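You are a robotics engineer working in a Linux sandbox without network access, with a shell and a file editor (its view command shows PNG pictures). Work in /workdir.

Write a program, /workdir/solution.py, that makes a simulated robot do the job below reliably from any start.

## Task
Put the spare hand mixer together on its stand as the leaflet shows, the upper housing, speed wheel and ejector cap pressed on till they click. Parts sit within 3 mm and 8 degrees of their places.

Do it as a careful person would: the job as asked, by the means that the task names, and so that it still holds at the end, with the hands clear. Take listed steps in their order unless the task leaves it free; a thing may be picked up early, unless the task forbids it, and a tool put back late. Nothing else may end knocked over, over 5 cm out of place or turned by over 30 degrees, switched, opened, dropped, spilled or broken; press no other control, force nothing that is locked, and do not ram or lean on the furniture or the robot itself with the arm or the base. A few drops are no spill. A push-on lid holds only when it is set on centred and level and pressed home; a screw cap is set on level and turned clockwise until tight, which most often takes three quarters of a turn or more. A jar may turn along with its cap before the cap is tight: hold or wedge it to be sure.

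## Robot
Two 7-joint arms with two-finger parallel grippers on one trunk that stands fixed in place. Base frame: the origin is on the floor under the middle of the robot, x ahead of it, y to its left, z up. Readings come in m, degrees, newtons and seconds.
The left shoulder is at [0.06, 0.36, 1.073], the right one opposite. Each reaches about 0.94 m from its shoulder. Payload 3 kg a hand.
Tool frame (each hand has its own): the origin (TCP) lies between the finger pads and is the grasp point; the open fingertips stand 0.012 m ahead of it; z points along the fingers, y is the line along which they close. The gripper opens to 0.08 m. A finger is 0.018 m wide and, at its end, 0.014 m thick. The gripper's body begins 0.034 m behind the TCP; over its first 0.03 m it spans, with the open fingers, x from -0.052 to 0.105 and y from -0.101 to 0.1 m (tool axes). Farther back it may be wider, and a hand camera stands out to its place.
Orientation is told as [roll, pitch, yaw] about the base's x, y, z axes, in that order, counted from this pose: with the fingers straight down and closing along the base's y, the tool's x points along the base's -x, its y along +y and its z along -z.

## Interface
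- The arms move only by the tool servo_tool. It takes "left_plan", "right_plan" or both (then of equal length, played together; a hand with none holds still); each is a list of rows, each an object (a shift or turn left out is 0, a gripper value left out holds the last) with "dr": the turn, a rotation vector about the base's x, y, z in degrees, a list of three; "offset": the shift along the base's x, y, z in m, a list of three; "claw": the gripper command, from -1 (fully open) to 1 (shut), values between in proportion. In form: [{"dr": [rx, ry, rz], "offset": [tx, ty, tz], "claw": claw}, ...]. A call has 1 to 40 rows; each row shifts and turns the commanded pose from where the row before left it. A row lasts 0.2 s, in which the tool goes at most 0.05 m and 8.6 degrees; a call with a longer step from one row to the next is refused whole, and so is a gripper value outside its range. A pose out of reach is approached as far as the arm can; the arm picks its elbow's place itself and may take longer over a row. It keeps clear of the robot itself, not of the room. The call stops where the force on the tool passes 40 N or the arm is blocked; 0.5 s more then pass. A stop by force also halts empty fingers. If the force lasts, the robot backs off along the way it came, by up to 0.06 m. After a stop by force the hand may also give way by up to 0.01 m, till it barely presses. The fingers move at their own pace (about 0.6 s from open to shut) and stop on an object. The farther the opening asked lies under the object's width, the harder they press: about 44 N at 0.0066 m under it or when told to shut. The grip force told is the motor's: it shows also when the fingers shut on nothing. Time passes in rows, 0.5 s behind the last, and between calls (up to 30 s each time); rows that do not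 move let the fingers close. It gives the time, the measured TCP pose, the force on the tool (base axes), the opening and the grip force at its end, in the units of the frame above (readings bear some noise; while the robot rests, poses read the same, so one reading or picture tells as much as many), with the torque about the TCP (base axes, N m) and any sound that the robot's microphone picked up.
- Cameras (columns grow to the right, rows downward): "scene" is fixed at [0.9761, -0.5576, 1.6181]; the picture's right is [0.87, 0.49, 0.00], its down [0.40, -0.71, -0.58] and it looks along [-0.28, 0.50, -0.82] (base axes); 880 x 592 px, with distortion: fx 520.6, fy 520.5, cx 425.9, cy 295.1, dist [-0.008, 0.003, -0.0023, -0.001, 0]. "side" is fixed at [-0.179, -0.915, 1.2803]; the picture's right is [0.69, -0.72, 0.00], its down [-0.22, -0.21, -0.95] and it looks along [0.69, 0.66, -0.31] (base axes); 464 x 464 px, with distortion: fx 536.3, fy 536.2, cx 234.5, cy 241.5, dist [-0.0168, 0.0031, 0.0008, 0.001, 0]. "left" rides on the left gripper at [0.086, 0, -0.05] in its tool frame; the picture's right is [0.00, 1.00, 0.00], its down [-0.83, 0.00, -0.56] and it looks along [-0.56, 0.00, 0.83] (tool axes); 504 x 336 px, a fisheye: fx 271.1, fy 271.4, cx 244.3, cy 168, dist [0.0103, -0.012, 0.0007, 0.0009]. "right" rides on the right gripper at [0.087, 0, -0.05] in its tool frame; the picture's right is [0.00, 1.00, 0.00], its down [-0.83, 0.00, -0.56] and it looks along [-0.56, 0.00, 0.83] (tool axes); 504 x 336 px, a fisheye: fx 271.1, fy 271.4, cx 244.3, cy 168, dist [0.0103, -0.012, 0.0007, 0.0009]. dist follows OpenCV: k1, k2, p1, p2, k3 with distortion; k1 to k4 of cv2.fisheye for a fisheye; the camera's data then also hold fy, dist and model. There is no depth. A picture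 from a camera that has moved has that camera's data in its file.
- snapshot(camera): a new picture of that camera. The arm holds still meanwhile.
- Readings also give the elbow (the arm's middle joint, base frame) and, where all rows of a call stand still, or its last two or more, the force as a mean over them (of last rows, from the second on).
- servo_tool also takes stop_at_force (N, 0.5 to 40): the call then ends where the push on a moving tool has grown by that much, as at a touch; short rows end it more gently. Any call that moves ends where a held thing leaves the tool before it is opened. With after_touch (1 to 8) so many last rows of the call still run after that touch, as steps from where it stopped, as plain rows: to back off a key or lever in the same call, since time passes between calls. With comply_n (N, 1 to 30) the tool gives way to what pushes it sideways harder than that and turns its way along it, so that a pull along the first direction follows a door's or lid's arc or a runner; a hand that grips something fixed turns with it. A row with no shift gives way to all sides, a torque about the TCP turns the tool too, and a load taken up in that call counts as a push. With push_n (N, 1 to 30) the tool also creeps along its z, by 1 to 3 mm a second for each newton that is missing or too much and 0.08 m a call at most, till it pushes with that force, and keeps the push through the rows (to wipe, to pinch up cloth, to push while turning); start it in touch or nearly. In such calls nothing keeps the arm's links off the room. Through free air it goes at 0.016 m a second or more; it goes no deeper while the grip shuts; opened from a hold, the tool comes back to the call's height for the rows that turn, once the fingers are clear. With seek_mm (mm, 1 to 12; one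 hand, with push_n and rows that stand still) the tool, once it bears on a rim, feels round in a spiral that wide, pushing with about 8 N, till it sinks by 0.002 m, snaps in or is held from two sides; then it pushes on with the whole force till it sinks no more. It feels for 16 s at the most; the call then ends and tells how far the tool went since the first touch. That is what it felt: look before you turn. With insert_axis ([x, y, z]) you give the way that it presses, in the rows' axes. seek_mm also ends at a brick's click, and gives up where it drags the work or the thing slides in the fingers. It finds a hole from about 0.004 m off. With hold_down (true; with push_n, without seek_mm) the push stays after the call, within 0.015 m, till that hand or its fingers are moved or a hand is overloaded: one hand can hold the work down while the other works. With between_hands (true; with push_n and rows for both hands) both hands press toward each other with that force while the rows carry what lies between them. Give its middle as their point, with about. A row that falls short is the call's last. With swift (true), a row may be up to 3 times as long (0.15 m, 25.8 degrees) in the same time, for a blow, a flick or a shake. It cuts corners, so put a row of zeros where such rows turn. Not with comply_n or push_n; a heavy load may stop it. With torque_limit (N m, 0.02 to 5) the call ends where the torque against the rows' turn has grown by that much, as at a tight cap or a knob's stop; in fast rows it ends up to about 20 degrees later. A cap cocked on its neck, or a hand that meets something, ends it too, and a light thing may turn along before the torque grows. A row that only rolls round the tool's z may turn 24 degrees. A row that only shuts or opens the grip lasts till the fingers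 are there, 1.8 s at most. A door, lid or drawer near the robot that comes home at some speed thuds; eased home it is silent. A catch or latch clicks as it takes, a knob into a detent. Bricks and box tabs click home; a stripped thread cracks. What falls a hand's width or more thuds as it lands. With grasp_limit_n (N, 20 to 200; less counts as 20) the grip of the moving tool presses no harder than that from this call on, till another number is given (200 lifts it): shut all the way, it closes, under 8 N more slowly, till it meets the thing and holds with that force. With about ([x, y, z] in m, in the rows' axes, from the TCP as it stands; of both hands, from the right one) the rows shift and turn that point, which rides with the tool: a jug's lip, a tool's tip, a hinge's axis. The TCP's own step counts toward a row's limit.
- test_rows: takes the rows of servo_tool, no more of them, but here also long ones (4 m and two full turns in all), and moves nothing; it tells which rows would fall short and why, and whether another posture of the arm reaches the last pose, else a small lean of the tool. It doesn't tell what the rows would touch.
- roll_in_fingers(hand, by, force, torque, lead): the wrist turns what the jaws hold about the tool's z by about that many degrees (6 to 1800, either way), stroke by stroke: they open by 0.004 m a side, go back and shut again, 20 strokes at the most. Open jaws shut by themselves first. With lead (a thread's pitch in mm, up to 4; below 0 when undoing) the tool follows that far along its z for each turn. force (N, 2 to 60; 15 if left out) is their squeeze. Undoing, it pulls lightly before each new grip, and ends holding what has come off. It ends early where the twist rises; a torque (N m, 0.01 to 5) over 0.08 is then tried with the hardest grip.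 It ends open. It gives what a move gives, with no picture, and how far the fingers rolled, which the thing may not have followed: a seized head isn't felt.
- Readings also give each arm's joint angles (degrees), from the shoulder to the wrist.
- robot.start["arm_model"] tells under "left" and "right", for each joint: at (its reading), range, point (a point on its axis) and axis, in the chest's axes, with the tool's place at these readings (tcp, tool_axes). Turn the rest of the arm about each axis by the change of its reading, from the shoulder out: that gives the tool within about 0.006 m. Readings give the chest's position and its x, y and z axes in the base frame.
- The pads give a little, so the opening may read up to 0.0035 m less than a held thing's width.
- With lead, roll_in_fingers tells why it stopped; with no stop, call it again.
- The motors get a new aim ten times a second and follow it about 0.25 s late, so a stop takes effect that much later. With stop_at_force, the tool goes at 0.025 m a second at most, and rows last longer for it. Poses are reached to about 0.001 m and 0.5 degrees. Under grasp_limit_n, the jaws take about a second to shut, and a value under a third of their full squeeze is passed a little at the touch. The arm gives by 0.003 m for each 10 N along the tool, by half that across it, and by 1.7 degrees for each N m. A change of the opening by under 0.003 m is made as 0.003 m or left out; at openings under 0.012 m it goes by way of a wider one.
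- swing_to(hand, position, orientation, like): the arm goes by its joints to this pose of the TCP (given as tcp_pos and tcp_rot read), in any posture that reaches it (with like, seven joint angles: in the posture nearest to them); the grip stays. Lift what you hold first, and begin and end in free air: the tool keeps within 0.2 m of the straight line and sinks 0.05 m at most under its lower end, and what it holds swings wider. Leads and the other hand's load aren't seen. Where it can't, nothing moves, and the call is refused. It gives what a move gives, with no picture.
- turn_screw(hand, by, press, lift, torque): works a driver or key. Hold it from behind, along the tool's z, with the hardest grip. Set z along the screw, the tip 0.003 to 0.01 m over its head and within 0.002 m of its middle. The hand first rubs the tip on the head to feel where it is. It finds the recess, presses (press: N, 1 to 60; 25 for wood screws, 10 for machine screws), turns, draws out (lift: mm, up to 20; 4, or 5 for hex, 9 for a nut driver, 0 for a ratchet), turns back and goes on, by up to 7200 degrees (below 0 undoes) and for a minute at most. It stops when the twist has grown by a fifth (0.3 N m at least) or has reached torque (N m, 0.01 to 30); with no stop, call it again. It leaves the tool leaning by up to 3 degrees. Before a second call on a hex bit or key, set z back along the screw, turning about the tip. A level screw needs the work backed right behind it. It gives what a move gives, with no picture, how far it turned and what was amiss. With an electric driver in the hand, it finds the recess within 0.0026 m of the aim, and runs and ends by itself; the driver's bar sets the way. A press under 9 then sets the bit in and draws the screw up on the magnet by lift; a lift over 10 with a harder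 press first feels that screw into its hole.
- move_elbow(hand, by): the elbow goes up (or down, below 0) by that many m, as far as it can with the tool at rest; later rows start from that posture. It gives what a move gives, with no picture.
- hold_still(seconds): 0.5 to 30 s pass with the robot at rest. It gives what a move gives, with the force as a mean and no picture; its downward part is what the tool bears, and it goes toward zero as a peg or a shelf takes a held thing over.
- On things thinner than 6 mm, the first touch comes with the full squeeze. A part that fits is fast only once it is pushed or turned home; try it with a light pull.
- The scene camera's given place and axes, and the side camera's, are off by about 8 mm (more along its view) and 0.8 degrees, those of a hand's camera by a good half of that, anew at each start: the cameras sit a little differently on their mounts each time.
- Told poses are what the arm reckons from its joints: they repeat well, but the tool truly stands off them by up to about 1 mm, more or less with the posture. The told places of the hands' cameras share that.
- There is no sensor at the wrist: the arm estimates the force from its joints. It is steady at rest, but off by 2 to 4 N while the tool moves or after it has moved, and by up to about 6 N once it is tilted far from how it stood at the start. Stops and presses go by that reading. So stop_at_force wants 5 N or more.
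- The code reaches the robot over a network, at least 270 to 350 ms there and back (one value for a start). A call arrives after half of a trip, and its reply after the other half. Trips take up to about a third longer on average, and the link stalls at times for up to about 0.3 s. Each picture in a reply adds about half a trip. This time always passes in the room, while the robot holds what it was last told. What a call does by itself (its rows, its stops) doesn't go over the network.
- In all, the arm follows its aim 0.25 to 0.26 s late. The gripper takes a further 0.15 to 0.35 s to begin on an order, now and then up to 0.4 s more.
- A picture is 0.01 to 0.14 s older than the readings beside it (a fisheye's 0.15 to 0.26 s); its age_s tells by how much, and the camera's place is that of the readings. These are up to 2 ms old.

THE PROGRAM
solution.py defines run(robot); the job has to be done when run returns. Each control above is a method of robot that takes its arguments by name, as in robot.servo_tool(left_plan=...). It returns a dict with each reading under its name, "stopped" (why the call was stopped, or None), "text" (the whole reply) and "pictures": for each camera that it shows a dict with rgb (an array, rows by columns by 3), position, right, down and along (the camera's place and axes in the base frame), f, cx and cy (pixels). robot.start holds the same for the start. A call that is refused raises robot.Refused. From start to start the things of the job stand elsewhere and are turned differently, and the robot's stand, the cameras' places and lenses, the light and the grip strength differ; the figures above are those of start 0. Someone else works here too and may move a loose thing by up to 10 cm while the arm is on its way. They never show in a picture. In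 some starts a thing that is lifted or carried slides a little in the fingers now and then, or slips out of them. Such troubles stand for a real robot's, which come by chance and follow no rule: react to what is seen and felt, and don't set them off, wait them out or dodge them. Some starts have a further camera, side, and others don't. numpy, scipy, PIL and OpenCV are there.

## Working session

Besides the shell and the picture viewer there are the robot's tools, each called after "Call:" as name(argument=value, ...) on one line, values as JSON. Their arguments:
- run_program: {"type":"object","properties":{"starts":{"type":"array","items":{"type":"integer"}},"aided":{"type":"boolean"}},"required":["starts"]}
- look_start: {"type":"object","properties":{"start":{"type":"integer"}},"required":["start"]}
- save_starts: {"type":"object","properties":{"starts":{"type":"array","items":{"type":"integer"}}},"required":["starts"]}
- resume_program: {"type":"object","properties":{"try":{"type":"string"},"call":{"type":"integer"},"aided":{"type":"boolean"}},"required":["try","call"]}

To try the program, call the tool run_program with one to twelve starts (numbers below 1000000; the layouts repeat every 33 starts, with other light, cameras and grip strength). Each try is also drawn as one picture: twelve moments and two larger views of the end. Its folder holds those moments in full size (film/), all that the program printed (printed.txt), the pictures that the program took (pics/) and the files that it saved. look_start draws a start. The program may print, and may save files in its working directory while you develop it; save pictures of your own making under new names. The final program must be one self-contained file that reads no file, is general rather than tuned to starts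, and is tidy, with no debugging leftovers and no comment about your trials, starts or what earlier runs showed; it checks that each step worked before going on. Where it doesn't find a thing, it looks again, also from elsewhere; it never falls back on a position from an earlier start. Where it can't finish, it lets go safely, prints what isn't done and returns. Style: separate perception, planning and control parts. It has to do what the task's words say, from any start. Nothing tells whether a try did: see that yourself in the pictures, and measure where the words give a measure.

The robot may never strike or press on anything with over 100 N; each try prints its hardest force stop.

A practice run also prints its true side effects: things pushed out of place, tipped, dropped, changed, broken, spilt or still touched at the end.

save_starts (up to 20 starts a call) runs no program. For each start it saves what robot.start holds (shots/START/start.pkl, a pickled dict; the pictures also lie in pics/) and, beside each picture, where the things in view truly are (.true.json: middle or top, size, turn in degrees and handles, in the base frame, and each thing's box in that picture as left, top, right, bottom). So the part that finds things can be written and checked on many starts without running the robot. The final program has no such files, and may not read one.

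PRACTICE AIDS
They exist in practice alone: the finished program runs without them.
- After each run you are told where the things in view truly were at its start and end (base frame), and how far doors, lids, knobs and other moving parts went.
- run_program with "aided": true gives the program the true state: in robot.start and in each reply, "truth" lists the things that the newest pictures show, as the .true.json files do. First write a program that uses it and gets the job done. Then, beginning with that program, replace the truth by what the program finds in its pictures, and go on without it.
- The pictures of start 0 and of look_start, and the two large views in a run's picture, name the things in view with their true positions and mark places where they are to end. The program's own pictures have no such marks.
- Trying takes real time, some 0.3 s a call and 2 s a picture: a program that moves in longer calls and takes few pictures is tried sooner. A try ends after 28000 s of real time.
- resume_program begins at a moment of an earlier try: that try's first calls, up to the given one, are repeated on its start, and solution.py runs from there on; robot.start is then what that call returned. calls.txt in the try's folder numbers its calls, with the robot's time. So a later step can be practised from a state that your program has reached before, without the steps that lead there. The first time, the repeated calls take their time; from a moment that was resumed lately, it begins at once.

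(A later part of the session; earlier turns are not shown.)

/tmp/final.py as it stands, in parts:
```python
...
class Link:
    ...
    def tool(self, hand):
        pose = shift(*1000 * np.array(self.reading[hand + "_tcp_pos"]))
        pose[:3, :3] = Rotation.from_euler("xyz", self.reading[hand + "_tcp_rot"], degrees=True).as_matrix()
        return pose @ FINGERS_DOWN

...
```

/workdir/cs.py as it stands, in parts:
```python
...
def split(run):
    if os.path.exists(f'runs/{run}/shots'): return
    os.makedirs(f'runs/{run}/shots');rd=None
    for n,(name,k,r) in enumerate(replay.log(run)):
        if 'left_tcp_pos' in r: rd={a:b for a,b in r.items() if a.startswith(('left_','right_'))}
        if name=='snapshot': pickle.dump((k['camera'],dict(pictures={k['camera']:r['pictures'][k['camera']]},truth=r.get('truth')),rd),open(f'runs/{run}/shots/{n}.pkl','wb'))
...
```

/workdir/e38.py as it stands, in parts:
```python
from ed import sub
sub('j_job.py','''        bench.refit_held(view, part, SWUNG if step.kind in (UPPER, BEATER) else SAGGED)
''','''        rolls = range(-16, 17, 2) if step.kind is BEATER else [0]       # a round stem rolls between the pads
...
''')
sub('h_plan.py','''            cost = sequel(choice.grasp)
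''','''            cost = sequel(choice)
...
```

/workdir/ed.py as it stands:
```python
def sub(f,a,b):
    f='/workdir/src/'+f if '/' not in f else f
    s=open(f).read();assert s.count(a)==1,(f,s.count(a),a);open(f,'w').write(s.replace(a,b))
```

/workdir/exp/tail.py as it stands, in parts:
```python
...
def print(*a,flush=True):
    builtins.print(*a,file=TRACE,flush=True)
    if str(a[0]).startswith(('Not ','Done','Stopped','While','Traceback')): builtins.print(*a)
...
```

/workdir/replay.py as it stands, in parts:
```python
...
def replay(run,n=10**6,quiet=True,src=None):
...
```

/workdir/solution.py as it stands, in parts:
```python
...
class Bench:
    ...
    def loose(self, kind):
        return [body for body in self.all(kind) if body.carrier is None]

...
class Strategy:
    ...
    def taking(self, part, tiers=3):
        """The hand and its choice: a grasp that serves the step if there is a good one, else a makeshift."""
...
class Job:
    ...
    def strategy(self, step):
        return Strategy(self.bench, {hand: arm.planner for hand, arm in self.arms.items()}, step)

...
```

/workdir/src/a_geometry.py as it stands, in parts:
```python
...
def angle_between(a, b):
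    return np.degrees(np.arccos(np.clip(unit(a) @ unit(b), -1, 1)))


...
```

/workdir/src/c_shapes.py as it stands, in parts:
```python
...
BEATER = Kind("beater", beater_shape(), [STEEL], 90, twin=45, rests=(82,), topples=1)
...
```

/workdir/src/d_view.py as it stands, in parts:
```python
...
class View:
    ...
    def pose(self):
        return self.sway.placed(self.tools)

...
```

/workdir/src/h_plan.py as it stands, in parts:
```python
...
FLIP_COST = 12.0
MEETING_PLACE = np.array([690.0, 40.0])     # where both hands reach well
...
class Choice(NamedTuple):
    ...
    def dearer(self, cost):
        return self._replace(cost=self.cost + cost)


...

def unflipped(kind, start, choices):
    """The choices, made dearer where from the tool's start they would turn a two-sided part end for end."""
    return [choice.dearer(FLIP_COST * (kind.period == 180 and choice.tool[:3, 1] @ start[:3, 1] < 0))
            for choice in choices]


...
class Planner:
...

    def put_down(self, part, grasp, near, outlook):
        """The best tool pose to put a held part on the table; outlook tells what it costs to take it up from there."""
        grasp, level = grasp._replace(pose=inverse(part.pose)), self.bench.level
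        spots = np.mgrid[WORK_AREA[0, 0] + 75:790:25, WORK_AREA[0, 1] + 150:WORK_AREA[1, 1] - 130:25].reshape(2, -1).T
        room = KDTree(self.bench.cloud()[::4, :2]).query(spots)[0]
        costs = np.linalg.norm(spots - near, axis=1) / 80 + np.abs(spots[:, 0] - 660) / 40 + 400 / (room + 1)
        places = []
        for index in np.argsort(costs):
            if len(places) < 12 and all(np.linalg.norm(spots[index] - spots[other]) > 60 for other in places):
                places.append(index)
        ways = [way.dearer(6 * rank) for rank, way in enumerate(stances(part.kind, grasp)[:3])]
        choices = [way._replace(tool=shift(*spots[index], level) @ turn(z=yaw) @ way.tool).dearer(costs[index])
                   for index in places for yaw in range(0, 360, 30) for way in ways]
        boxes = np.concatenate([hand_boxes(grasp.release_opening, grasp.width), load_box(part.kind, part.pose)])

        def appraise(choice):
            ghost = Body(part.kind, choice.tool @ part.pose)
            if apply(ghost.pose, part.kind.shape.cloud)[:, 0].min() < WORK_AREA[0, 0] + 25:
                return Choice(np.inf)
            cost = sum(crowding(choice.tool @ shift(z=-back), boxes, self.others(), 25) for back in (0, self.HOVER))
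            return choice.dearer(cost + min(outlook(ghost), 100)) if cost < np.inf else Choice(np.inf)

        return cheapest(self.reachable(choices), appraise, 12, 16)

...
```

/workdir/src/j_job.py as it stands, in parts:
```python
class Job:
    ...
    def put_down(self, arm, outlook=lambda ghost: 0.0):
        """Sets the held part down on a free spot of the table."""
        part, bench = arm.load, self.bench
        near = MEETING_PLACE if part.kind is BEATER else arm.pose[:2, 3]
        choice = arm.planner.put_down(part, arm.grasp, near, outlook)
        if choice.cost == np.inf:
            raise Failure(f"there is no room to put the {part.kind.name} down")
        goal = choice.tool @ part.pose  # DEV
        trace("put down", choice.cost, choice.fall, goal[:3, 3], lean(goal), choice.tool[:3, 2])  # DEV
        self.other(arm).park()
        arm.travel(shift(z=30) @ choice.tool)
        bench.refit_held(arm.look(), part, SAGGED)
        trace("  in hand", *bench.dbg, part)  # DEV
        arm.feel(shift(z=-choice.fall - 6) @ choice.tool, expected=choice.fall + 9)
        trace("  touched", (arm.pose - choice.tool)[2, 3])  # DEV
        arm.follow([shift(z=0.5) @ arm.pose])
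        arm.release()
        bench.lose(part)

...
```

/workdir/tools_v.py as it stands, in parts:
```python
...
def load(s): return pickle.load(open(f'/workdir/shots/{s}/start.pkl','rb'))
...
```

```bash
cd /workdir && ls runs/027_start353; cat tr.sh; grep -aE "brush|switch|plan|put down" runs/027_start353/printed.txt | head -5; for s in 353 354 356; do d=$(ls -d runs/*_start$s | tail -1); echo $d; f=$(ls $d/*.txt | grep -v "calls\|printed"); grep -aE "==|plan|put down" $f | grep -A3 -E "brush|switch" | cut -c1-130 | head -16; done
```

```text
calls.txt
cases.pkl
film
film.png
log.pkl
pics
printed.txt
shots
solution.py
trace.txt
#!/bin/bash
# tr.sh RUN FROM TO : trace lines between two call numbers
awk -v a=$2 -v b=$3 'match($0,/\[[0-9]+\]/){m=substr($0,RSTART+1,RLENGTH-2)+0; if(RSTART<6)n=m} n>=a&&n<=b' runs/$1/trace.txt | grep -v "at part\|^ \[\|  confirm\|parent" | sed 's/\[(.*)\] //; s/; the commanded.*//; s/  */ /g' | cut -c1-${4:-150}
runs/027_start353
[337] == brush holder 1374.30
[337] plan right 4.09 (14, 0.2, 'seat', 15.0) [ 0. -0. -1.] [[ 0.   0.  -1. ]
[347] == brush holder 1405.80
[353] plan right 34.02 (12, 1.94, 'move', 15.0) [ 0.1 -0.2 -1. ] [[-0.  -0.7 -0.7]
[361] == brush holder 1465.00
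[361] put down 13.61 0.00 [645. 145. 740.] 0.00 [ 0.8  0.  -0.6]
[375] plan right 4.79 (14, 0.328, 'seat', 15.0) [ 0.   0.1 -1. ] [[ 0.1  0.  -1. ]
[396] == brush holder 1572.70
[396] plan right 3.97 (14, 0.2, 'seat', 15.0) [ 0.  0. -1.] [[ 0.   0.  -1. ]
[413] == speed switch 1604.00
[413] plan right 25.71 (12, 0.16, 'move', 15.0) [ 0. -0. -1.] [[ 0.  0. -1.]
[421] == speed switch 1622.30
[421] put down 11.59 0.00 [ 645. -530.  740.] 0.00 [ 0.  0. -1.]
[423] == speed switch 1627.80
[435] plan right 6.22 (26, 0.0, 'seat', 15.0) [ 0.  0. -1.] [[ 0.  0. -1.]
[452] == ejector yoke 1717.80
runs/027_start354
[108] == brush holder 290.80
[108] plan right 3.92 (14, 0.0, 'seat', 15.0) [ 0. -0. -1.] [[ 0.   0.  -1. ]
[118] == brush holder 323.10
[131] plan right 3.92 (14, 0.0, 'seat', 15.0) [ 0.  0. -1.] [[ 0.   0.  -1. ]
[150] == brush holder 419.50
[150] plan right 25.16 (12, 0.16, 'move', 15.0) [ 0. -0. -1.] [[ 0.  0. -1.]
[159] == brush holder 441.70
[159] put down 9.71 0.00 [ 645. -530.  740.] 0.00 [ 0.  0. -1.]
[161] == brush holder 450.60
[173] plan right 3.72 (14, 0.0, 'seat', 15.0) [ 0.  0. -1.] [[ 0.   0.  -1. ]
[191] == speed switch 546.90
[191] plan right 6.28 (26, 0.0, 'seat', 15.0) [ 0. -0. -1.] [[ 0.  0. -1.]
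[201] == speed switch 571.50
[207] == ejector yoke 593.40
[207] plan right 1.65 (18, 0.65, 'seat', 15.0) [ 0.2 -0.2 -1. ] [[-0.  -0.3 -1. ]
[227] == ejector spring 656.70
runs/027_start356
[145] == brush holder 503.70
[145] plan right 3.94 (14, 0.0, 'seat', 15.0) [ 0. -0. -1.] [[ 0.   0.  -1. ]
[168] == brush holder 568.30
[168] plan right 25.16 (12, 0.16, 'move', 15.0) [ 0. -0. -1.] [[ 0.  0. -1.]
[175] == brush holder 586.30
[175] put down 10.66 0.00 [ 670. -530.  740.] 0.00 [-0. -0. -1.]
[187] plan right 3.78 (14, 0.0, 'seat', 15.0) [ 0.  0. -1.] [[ 0.   0.  -1. ]
[206] == speed switch 677.20
[206] plan right 6.22 (26, 0.0, 'seat', 15.0) [ 0. -0. -1.] [[ 0.  0. -1.]
[215] == speed switch 698.70
[227] plan right 6.22 (26, 0.0, 'seat', 15.0) [ 0.  0. -1.] [[ 0.  0. -1.]
[246] == ejector yoke 795.80
[246] plan right 3.07 (18, 0.65, 'seat', 15.0) [ 0.3  0.  -1. ] [[ 0.   0.3 -1. ]
```

```bash
cd /workdir && python - <<'E'
import glob,json,numpy as np
for run in ('412','413','421'):
    print(run)
    out=[]
    F=sorted(glob.glob(f'runs/032_start{run}/pics/*t.json'),key=lambda f:int(f.split('/')[-1].split('_')[0]))
    for f in F[-16:]:
        n=int(f.split('/')[-1].split('_')[0]);j=json.load(open(f))
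        r=np.array(j['right']);p=np.array(j['position'])*1000
        z=.83*np.array(j['along'])-.56*np.array(j['down'])
        out.append('%d%s:(%d,%d,%d|y%d z%d,%d)'%(n,f.split('_')[-1][0],*p,np.degrees(np.arctan2(r[1],r[0])),np.degrees(np.arctan2(z[1],z[0])),np.degrees(np.arcsin(z[2].clip(-1,1)))))
    print(' '.join(out))
E
ls start0 start0/pics; cat start0/pics/000_scene.true.json 2>/dev/null | head -c 1500
```

```text
412
265r:(508,-280,848|y86 z-53,-90) 270r:(508,-280,804|y86 z19,-90) 273r:(760,-157,968|y-179 z-13,-90) 302r:(764,-156,973|y-179 z16,-90) 304r:(716,-167,906|y60 z-28,-90) 307l:(746,283,874|y101 z11,-48) 316l:(683,136,1000|y4 z-86,-47) 321r:(680,-56,1044|y-5 z84,0) 333r:(783,-260,935|y-10 z79,0) 345r:(775,-304,891|y-10 z79,0) 349l:(761,210,873|y98 z8,-48) 357l:(682,139,1001|y4 z-85,-47) 360r:(699,-54,1044|y5 z95,0) 370r:(736,-260,935|y0 z89,0) 380r:(732,-306,892|y-1 z88,0) 383r:(586,-209,910|y89 z-1,-75)
413
284r:(510,-189,848|y92 z37,-90) 288r:(509,-188,804|y91 z40,-90) 291r:(762,-158,968|y179 z16,-90) 301r:(762,-156,971|y-179 z14,-90) 303r:(717,-167,906|y59 z57,-90) 306l:(708,326,874|y89 z0,-48) 313l:(683,138,1002|y3 z-86,-47) 316r:(682,-55,1044|y-4 z85,0) 325r:(783,-259,934|y-10 z79,0) 353r:(769,-306,891|y-12 z77,1) 357l:(708,248,873|y88 z-1,-48) 363l:(683,138,1000|y3 z-86,-47) 367r:(698,-55,1044|y4 z94,0) 376r:(736,-259,935|y0 z90,0) 398r:(737,-307,892|y0 z90,1) 401r:(586,-210,909|y90 z0,-75)
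421
274r:(620,-311,848|y105 z-44,-90) 278r:(620,-309,803|y104 z15,-90) 281r:(763,-159,969|y-179 z101,-90) 291r:(764,-156,973|y-179 z-54,-90) 293r:(718,-168,907|y60 z23,-90) 296l:(821,406,854|y6 z-83,-39) 303l:(683,134,988|y3 z-86,-39) 306r:(680,-55,1044|y-6 z83,0) 316r:(784,-259,934|y-10 z79,0) 324r:(774,-303,894|y-10 z79,0) 329l:(720,203,874|y88 z-1,-48) 336l:(682,137,1001|y4 z-86,-47) 341r:(700,-55,1045|y5 z95,0) 352r:(736,-260,935|y0 z89,0) 365r:(723,-303,894|y-8 z81,0) 368r:(586,-209,909|y89 z-1,-74)
start0:
pics

start0/pics:
000_left.json
000_left.png
000_right.json
000_right.png
000_scene.json
000_scene.png
000_side.json
000_side.png
```

View /workdir/runs/032_start420/film.png

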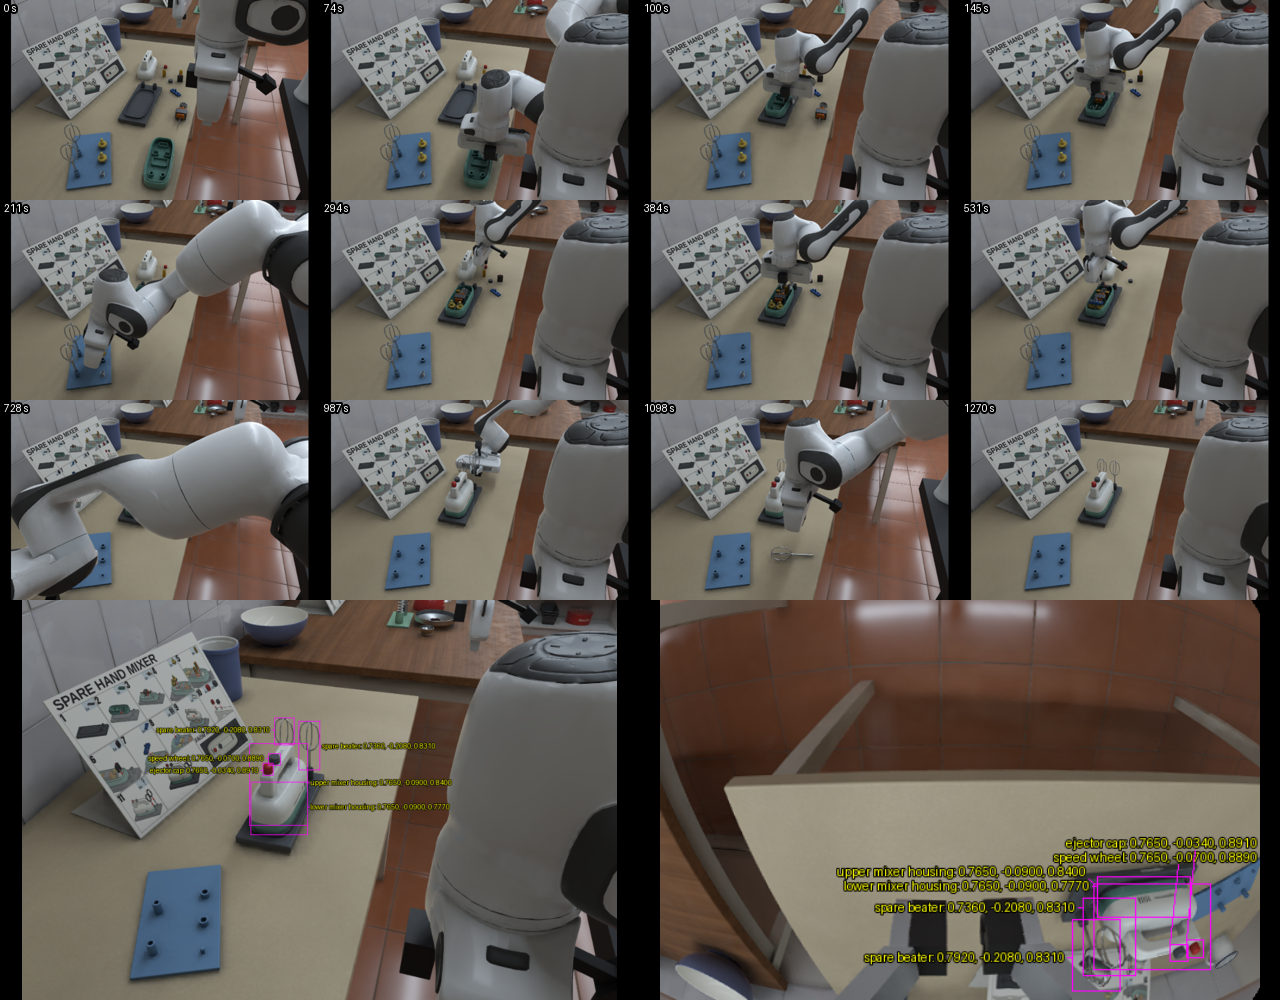

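```bash
cd /workdir && export OMP_NUM_THREADS=1 OPENBLAS_NUM_THREADS=1 && grep -a -A14 "== beater" runs/027_start354/trace.txt | cut -c1-170 | grep -av "^ \[" | head -50; cat src/i_control.py
```

```text
[373] == beater 1065.60
[375] parent [0.58] err[ 0.6 -1.2  0.2] yaw-0 lean0/0
[375] plan left 0.00 (45, 0.0, 'pass', 15.0) [ 0.2 -0.7 -0.6] [[  0.8   0.   -0.6]
[378] pre [0.51, 0.42] err[-0.3 -2.2 -0.2] yaw-3 lean1/2 [-2.4 -4.8 -0.  -0.1 -0.   3.4]
[381] at part -0.21 [ 0.5  0.2 -0.3  0.   0.1  0.2]
[382] gripped 43.90 45 [-0.3  0.  -0.7  0.   0.1 -0. ]
[385]   in hand 0.57 [ 0.2  0.2  0.2 -0.2 -1.2  1. ] err[-0.2 -0.6  0.4] yaw-2 lean1/3
[385]   taker 0.49 [0.1 1.  0. ] [ 0.1 -0.8 -0.6]
[389]   taker sees [0.5] [-0.4  0.3  0.4 -0.4  0.2  0.6] err[-0.4  0.1  0.8] yaw-1 lean1/3
[392] at part -0.64 [-0.2  0.6  0.6 -0.2 -0.2 -0.1]
[393] gripped 4.70 6 [-0.7  0.  -0.7  0.   0.1 -0. ]
[399]   in hand 0.57 [ 0.1  0.   0.1  0.1 -1.4  0. ] err[-0.8 -0.7  0.4] yaw0 lean2/3
[404] down [0. 0.] 23.03 [-0.2 -0.2 23.  -0.3  0.1  0.2] [-2.5, -0.1, 0.6]
[408] down [0.5 1. ] 24.74 [ 1.2  0.4 24.7  0.1  0.2  0.2] [-2.1, 0.3, 0.7]
--
[416] == beater 1180.20
[416] plan left 0.07 (45, 0.0, 'pass', 15.0) [ 0.3 -0.7 -0.6] [[  0.8   0.   -0.6]
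[419] pre [0.52, 0.45] err[ 0.2 -1.7 -0.2] yaw-3 lean1/0 [-2.9 -2.6  0.  -0.6 -0.3 -2.8]
[423] at part -0.33 [-0.  -0.4 -0.1  0.1  0.1 -0.2]
[424] gripped 43.90 45 [ 0.4  0.  -0.1 -0.  -0.2 -0. ]
[427]   in hand 0.51 [ 0.5  0.   0.4 -0.5  1.  -0.6] err[-0.3 -1.9  0.4] yaw-4 lean1/1
[427]   taker 0.00 [-0.1  1.  -0. ] [ 0.1 -0.8 -0.6]
[430]   taker sees [0.55] [-0.6  0.4  1.   0.2  0.2  0.9] err[-0.6 -1.8  1.5] yaw-3 lean1/1
[432] at part 0.03 [-0.3 -0.1  0.1 -0.2 -0.  -0.1]
[433] gripped 4.50 6 [-0.7  0.  -0.1  0.  -0.  -0. ]
[439]   in hand 0.42 [ 0.6  0.1 -0.4 -0.1 -0.7  0.9] err[-0.1 -0.8  1.2] yaw-2 lean1/2
[443] down [0. 0.] 24.47 [-0.3 -0.6 24.5 -0.1  0.1 -0. ] [-1.4, 0.9, 1.4]
[446] down [0. 1.] 25.38 [ 0.2  0.6 25.4  0.1 -0.3 -0. ] [-2.7, -1.8, 2.0]
[449] down [ 0.5 -1.5] 1.09 [ 0.  -0.9  1.1  0.1  0.4  0. ] [-2.4, 0.8, 1.1]


# ======================================================================================
# Control
# ======================================================================================


class Setback(Exception):
    """Something did not go as planned; the step is taken up again from what is seen."""


class Failure(Exception):
    """The job cannot go on."""


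class Link:
    """The robot's latest readings, and the calls that renew them."""

    def __init__(self, robot):
        self.robot, self.reading = robot, robot.start
        self.clicked = False    # whether a catch has been heard since this was last cleared

    def call(self, control, **arguments):
        try:
            self.reading = getattr(self.robot, control)(**arguments)
        except self.robot.Refused as refusal:
            raise Setback(f"a move was refused: {refusal}") from refusal
        heard = self.reading["text"].partition("heard:")[2].partition("\n")[0]
        self.clicked |= "snap" in heard or "click" in heard
        return self.reading["stopped"]

    def tool(self, hand):
        pose = shift(*1000 * np.array(self.reading[hand + "_tcp_pos"]))
        pose[:3, :3] = Rotation.from_euler("xyz", self.reading[hand + "_tcp_rot"], degrees=True).as_matrix()
        return pose @ FINGERS_DOWN

    @property
    def tools(self):
        return {hand: self.tool(hand) for hand in ("left", "right")}


class Arm:
    """Moves one hand, and takes pictures with its camera."""

    TOUCH = 7.0     # N
    EMPTY = 1.2     # the opening below which nothing is between the fingers
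    STILL = {"offset": [0.0, 0.0, 0.0]}

    def __init__(self, link, hand, bench):
        self.link, self.hand, self.bench = link, hand, bench
        start = link.robot.start
        chest = shift(*1000 * np.array(start["chest position"]))
        chest[:3, :3] = np.transpose(start["chest axes"])
        self.planner = Planner(bench, Linkage(start["arm_model"][hand], chest))
        self.camera = Camera(start["pictures"][hand], hand, self.pose)
        self.rest = pointing(430, 430 if hand == "left" else -430, bench.level + 280)
        self.load = self.grasp = None

    @property
    def pose(self):
        return self.link.tool(self.hand)

    @property
    def opening(self):
        return 1000 * self.link.reading[self.hand + "_gripper_width"]

    @property
    def joints(self):
        return np.array(self.link.reading[self.hand + "_joint angles"])

    def look(self):
        picture = self.link.robot.snapshot(camera=self.hand)["pictures"][self.hand]
        return View(picture, self.camera, self.link.tools, self.opening)

    def servo(self, rows, **options):
        stopped = self.link.call("servo_tool", **{self.hand + "_plan": rows}, **options)
        self.check_load("left the tool" in (stopped or ""))
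        return stopped

    def check_load(self, gone=False):
        """Raises a setback if the part is out of the fingers, or hangs in them in another way than before."""
        if self.load and (gone or self.opening < self.grasp.width - max(3.5, 0.3 * self.grasp.width)):
            name = self.load.kind.name
            self.link.call("servo_tool", **{self.hand + "_plan": [{"claw": 1.0}, self.STILL, self.STILL]})
            if self.opening < self.EMPTY:
                self.bench.lose(self.load, self.link.tools)
                self.load = None
            self.grasp = self.grasp._replace(width=self.opening, use=TO_FREE)
            raise Setback(f"the {name} has slipped in the fingers" if self.load else f"the {name} has slipped out")

    def follow(self, poses, pace=40.0, opening=None, rest=0, **options):
        """Moves through the poses by at most pace mm a row, from where the tool is; tells why it stopped."""
        rows = []
        for start, end in zip([self.pose, *poses], poses):
            step = difference(end, start)
            count = int(max(np.linalg.norm(step[:3]) / pace, np.linalg.norm(step[3:]) / 7.5)) + 1
            rows += [{"offset": list(step[:3] / count / 1000), "dr": list(step[3:] / count)} for _ in range(count)]
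        rows += [self.STILL] * rest
        if opening is not None:
            rows[0]["claw"] = 1 - opening / 40
        for first in range(0, len(rows), 40):
            stopped = self.servo(rows[first:first + 40], **options)
            if stopped:
                return stopped
        return None

    def set_opening(self, opening):
        self.servo([{"claw": 1 - opening / 40}])

    def travel(self, goal, opening=None, hands=()):
        """Goes to a pose in free air, over whatever stands in between, and comes to rest."""
        boxes = hand_boxes(max(self.opening, opening or 0))
        if self.load:
            boxes = np.concatenate([boxes, load_box(self.load.kind, self.load.pose)])
        for _ in range(2):
            if np.linalg.norm(difference(goal, self.pose)[[0, 1, 3, 4, 5]]) < 15:
                poses = [goal]
            else:
                far = np.linalg.norm((goal - self.pose)[:2, 3]) > 80 and not self.load
                floor = self.bench.level + (115 if far else 20)
                poses = self.planner.route(self.joints, self.pose, goal, boxes, floor, hands)
            stopped = self.follow(poses, 35, opening, rest=3)
            if stopped:
                break
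            if np.linalg.norm(difference(goal, self.pose)) < 4:
                return
        self.planner.failures.append(goal)
        raise Setback(f"the {self.hand} hand did not get to where it was sent ({stopped or 'out of reach'})")

    def settle(self, goal, pace=10.0):
        """Goes straight to a pose close by, to within the arm's fineness."""
        for _ in range(3):
            if self.follow([goal], pace, rest=2):
                raise Setback(f"the {self.hand} hand met something")
            if np.linalg.norm(difference(goal, self.pose)) < 0.8:
                break

    def feel(self, goal, pace=2.0, expected=np.inf):
        """Goes slowly toward a pose until it touches, and tells how far it has left to go.

        The force reading is rough, so a touch that comes sooner than expected has to come twice.
        """
        way, short = unit(goal[:3, 3] - self.pose[:3, 3]), np.inf
        for _ in range(3):
            self.follow([shift(*way * (way @ (goal - self.pose)[:3, 3])) @ self.pose], pace, rest=1,
                        stop_at_force=self.TOUCH)
            before, short = short, way @ (goal - self.pose)[:3, 3]
            if short < expected or short > before - 1.5:
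                break
            self.follow([shift(*-3 * way) @ self.pose], rest=1)
        return short

    def lift(self, height, pace=12.0):
        if self.follow([shift(z=height) @ self.pose], pace, rest=3):
            raise Setback(f"the {self.hand} hand was held back")

    def back_away(self, way=45.0):
        self.follow([self.pose @ shift(z=-way)], 12, rest=3)

    def press(self, force):
        """Pushes straight down with this force for a moment."""
        self.servo([self.STILL] * 12, push_n=force, insert_axis=[0, 0, -1])
        self.servo([self.STILL] * 2)

    def take(self, part, grasp, target):
        """Goes in along the fingers and shuts them on the part, which they centre and square."""
        self.settle(target @ shift(z=-22))
        short = self.feel(target, 4, 2.5)
        trace("at part", short, difference(self.pose, target))  # DEV
        if short > 2.5:
            self.planner.failures.append(target)
            self.back_away()
            raise Setback(f"the fingers met something over the {part.kind.name}")
        self.set_opening(0)
        found, (less, more) = self.opening, {TO_MOVE: (5, 4), TO_FREE: (80, 6)}.get(grasp.use, (3.3, 2))
        if not max(self.EMPTY, grasp.width - less) < found < grasp.width + more:
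            self.planner.failures.append(target)
            self.set_opening(grasp.approach_opening)
            self.back_away()
            raise Setback(f"the fingers shut to {found:.1f} mm on the {part.kind.name}, not {grasp.width:.1f} mm")
        actual = inverse(self.pose) @ part.placed(self.link.tools)
        ideal = min((inverse(spin @ grasp.pose) for spin in part.kind.spins[:1 if grasp.use == TO_FREE else None]),
                    key=lambda pose: np.linalg.norm(difference(pose, actual)))
        offset = difference(actual @ inverse(ideal), np.eye(4)) * [1, 0, 1, 0, 1, 0]
        part.pose, part.carrier, part.height = nudged(np.eye(4), offset) @ inverse(grasp.pose), self.hand, None
        self.load, self.grasp = part, grasp._replace(width=found)
        trace("gripped", found, grasp.width, offset)  # DEV

    def release(self):
        """Lets go, and backs away along the fingers."""
        part, self.load = self.load, None
        part.pose, part.carrier = part.placed(self.link.tools), None
        self.set_opening(self.grasp.release_opening)
        self.back_away()

    def park(self):
        if distance(self.pose, self.rest) > 20:
            self.travel(self.rest)
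```

```bash
cd /workdir && export OMP_NUM_THREADS=1 OPENBLAS_NUM_THREADS=1 && python - <<'E'
from ed import sub
sub('h_plan.py','''def unflipped(kind, start, choices):
    """The choices, made dearer where from the tool's start they would turn a two-sided part end for end."""
    return [choice.dearer(FLIP_COST * (kind.period == 180 and choice.tool[:3, 1] @ start[:3, 1] < 0))
            for choice in choices]
''','''def unflipped(kind, start, choices, most=90):
    """The choices, made dearer where they turn a two-sided part farther than this from the tool's start."""
    return [choice.dearer(FLIP_COST * (kind.period == 180 and angle_between(choice.tool[:3, 1], start[:3, 1]) > most))
            for choice in choices]
''')
sub('h_plan.py','''    def put_down(self, part, grasp, near, outlook):
''','''    def put_down(self, part, grasp, start, outlook):
''')
sub('h_plan.py','''        costs = np.linalg.norm(spots - near, axis=1) / 80''','''        near = MEETING_PLACE if part.kind is BEATER else start[:2, 3]
        costs = np.linalg.norm(spots - near, axis=1) / 80''')
sub('h_plan.py','''                   for index in places for yaw in range(0, 360, 30) for way in ways]
''','''                   for index in places for yaw in range(0, 360, 30) for way in ways]
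        choices = choices if part.strayed else unflipped(part.kind, start, choices, 40)
''')
sub('j_job.py','''        near = MEETING_PLACE if part.kind is BEATER else arm.pose[:2, 3]
        choice = arm.planner.put_down(part, arm.grasp, near, outlook)
''','''        choice = arm.planner.put_down(part, arm.grasp, arm.pose, outlook)
''')
E
sed -n 1,200p src/a_geometry.py | grep -n -A4 "def angle_between"; grep -n "put_down" *.py exp/*.py | head; cat cs.py | head -70
```

```text
78:def angle_between(a, b):
79-    return np.degrees(np.arccos(np.clip(unit(a) @ unit(b), -1, 1)))
80-
81-
82-def lean(pose):
chain.py:25:        d=arm.planner.put_down(part,c.grasp,near,S.outlook)
p2.py:14:            d=job.arms[hand].planner.put_down(part,c.grasp,c.tool[:3,3],st.outlook);txt+=f'[{step.kind.name} tool{c.tool[:3,2].round(1)} spare{c.grasp.spare} put {d.cost:.0f} {d.tool[:2,3].round()} {time.time()-t:.0f}s]'
solution.py:1650:    def put_down(self, part, grasp, near, outlook):
solution.py:2172:    def put_down(self, arm, outlook=lambda ghost: 0.0):
solution.py:2176:        choice = arm.planner.put_down(part, arm.grasp, near, outlook)
solution.py:2280:                self.put_down(arm, self.strategy(step).outlook)
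solution.py:2309:                    self.put_down(arm)
"""offline perception cases"""
from dev import *
import replay,os,functools
K={k.name:k for k in list(globals().values()) if isinstance(k,Kind)}
@functools.lru_cache(1)
def getlog(run): return replay.log(run)
def cases(run):
    f=open(f'runs/{run}/cases.pkl','rb');C=[]
    while True:
        try: c=pickle.load(f);c['run']=run;C.append(c)
        except Exception: return C
def runs(pat=''): return [r for r in sorted(os.listdir('runs')) if pat in r and os.path.exists(f'runs/{r}/cases.pkl')]
def kindname(c):
    a=c['args'][0];return c['st']['bodies'][a[1]][0] if a[0]=='body' else a[1]
def setup(c):
    st=c['st'];bench=Bench();bench.level=st['level']
    B=[Body(K[n],p) for n,p,*_ in st['bodies']]
    for b,(n,p,ca,h,s) in zip(B,st['bodies']): b.carrier=B[ca] if isinstance(ca,int) else ca;b.height=h;b.strayed=s
    bench.bodies=B;bench.missing=[Body(K[n],p) for n,p in st['missing']];V=[]
    for n,(told,pose,tint) in zip(c['n'],c['cams']):
        h,r,rd=pickle.load(open(f"runs/{c['run']}/shots/{n}.pkl",'rb'))
        cam=Camera(r['pictures'][h],h);cam.told,cam.pose,cam.table_tint=told,pose,tint
        v=View(r['pictures'][h],cam,rd_tools(rd),1000*rd[h+'_gripper_width']);v.truth=r.get('truth') or [];v.rgb=r['pictures'][h]['rgb'];v.n=n;V.append(v)
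    A=[B[a[1]] if a[0]=='body' else Body(K[a[1]],a[2]) if a[0]=='loose' else K[a[1]] if a[0]=='kind' else a[1] for a in c['args']]
    return bench,V,A
def err(b,V):
    T=V[-1].tools;c=b.centre(T);ts=[t for v in V for t in v.truth if KIND.get(t['name']) is b.kind]
    if not ts: return np.full(3,np.nan),np.nan
    t=min(ts,key=lambda t:np.linalg.norm(1000*np.array(t['centre'])-c));return c-1000*np.array(t['centre']),t.get('tilt',0)
def crop(v,c,r,k):
    p=v.project(np.array([c],float))[0];R=int(r*v.scale(np.array(c,float)))
    x,y=p.round().astype(int);im=np.pad(v.rgb,((300,300),(300,300),(0,0)))[y+300-R:y+300+R,x+300-R:x+300+R]
    im=cv2.resize(bright(im,.8),(k,k),interpolation=cv2.INTER_CUBIC);return np.ascontiguousarray(im[::-1,::-1])
def split(run):
    if os.path.exists(f'runs/{run}/shots'): return
    os.makedirs(f'runs/{run}/shots');rd=None
    for n,(name,k,r) in enumerate(replay.log(run)):
        if 'left_tcp_pos' in r: rd={a:b for a,b in r.items() if a.startswith(('left_','right_'))}
        if name=='snapshot': pickle.dump((k['camera'],dict(pictures={k['camera']:r['pictures'][k['camera']]},truth=r.get('truth')),rd),open(f'runs/{run}/shots/{n}.pkl','wb'))
def select(f=None,kind=None,by=None,pat=''):
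    out=[]
    for run in runs(pat):
        split(run);out+=[c for c in cases(run) if (not f or c['f']==f) and (not kind or kindname(c) in kind) and (not by or c['by'] in by) and 0 not in c['n'] and c['n']]
    return out
def tag(c): return f"{c['run'][1:3]}_{c['run'][9:]}:{c['n'][-1]}"
```

```bash
cd /workdir && export OMP_NUM_THREADS=1 OPENBLAS_NUM_THREADS=1 && sed -i "s/cam=Camera(r\['pictures'\]\[h\],h);/cam=Camera(r['pictures'][h],h,np.eye(4));/" cs.py && sed -i 's/put_down(part,c.grasp,near,S.outlook)/put_down(part,c.grasp,c.tool,S.outlook)/' chain.py && ./fin && python lint.py solution.py; awk 'length>120' solution.py; cp solution.py old/final33.py && mkdir -p old/v33 && cp src/*.py old/v33/; python - <<'E'
import replay
for run,n in (('027_start354',34),):
    ns,job=replay.replay(run,src='/workdir/solution.py',quiet=True,n=12)
    import numpy as np
    st=ns['STEPS'][5];S=job.strategy(st)
    for part in job.bench.loose(st.kind):
        hand,c=S.taking(part);print(hand,round(c.cost,1),c.grasp.use,round(ns['heading'](part.pose)))
        if c.grasp.use!='seat':
            old=part.pose;part.pose=ns['inverse'](c.grasp.pose);part.carrier=hand
            d=job.arms[hand].planner.put_down(part,c.grasp,c.tool,S.outlook)
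            print(' put',round(d.cost,1),d.tool[:3,3].round(),round(ns['angle_between'](d.tool[:3,1],c.tool[:3,1])))
            part.pose,part.carrier=old,None
E
```

```text
put_down unused local {'ghost'}
right 0.6 seat 118
right 0.5 seat 84
```

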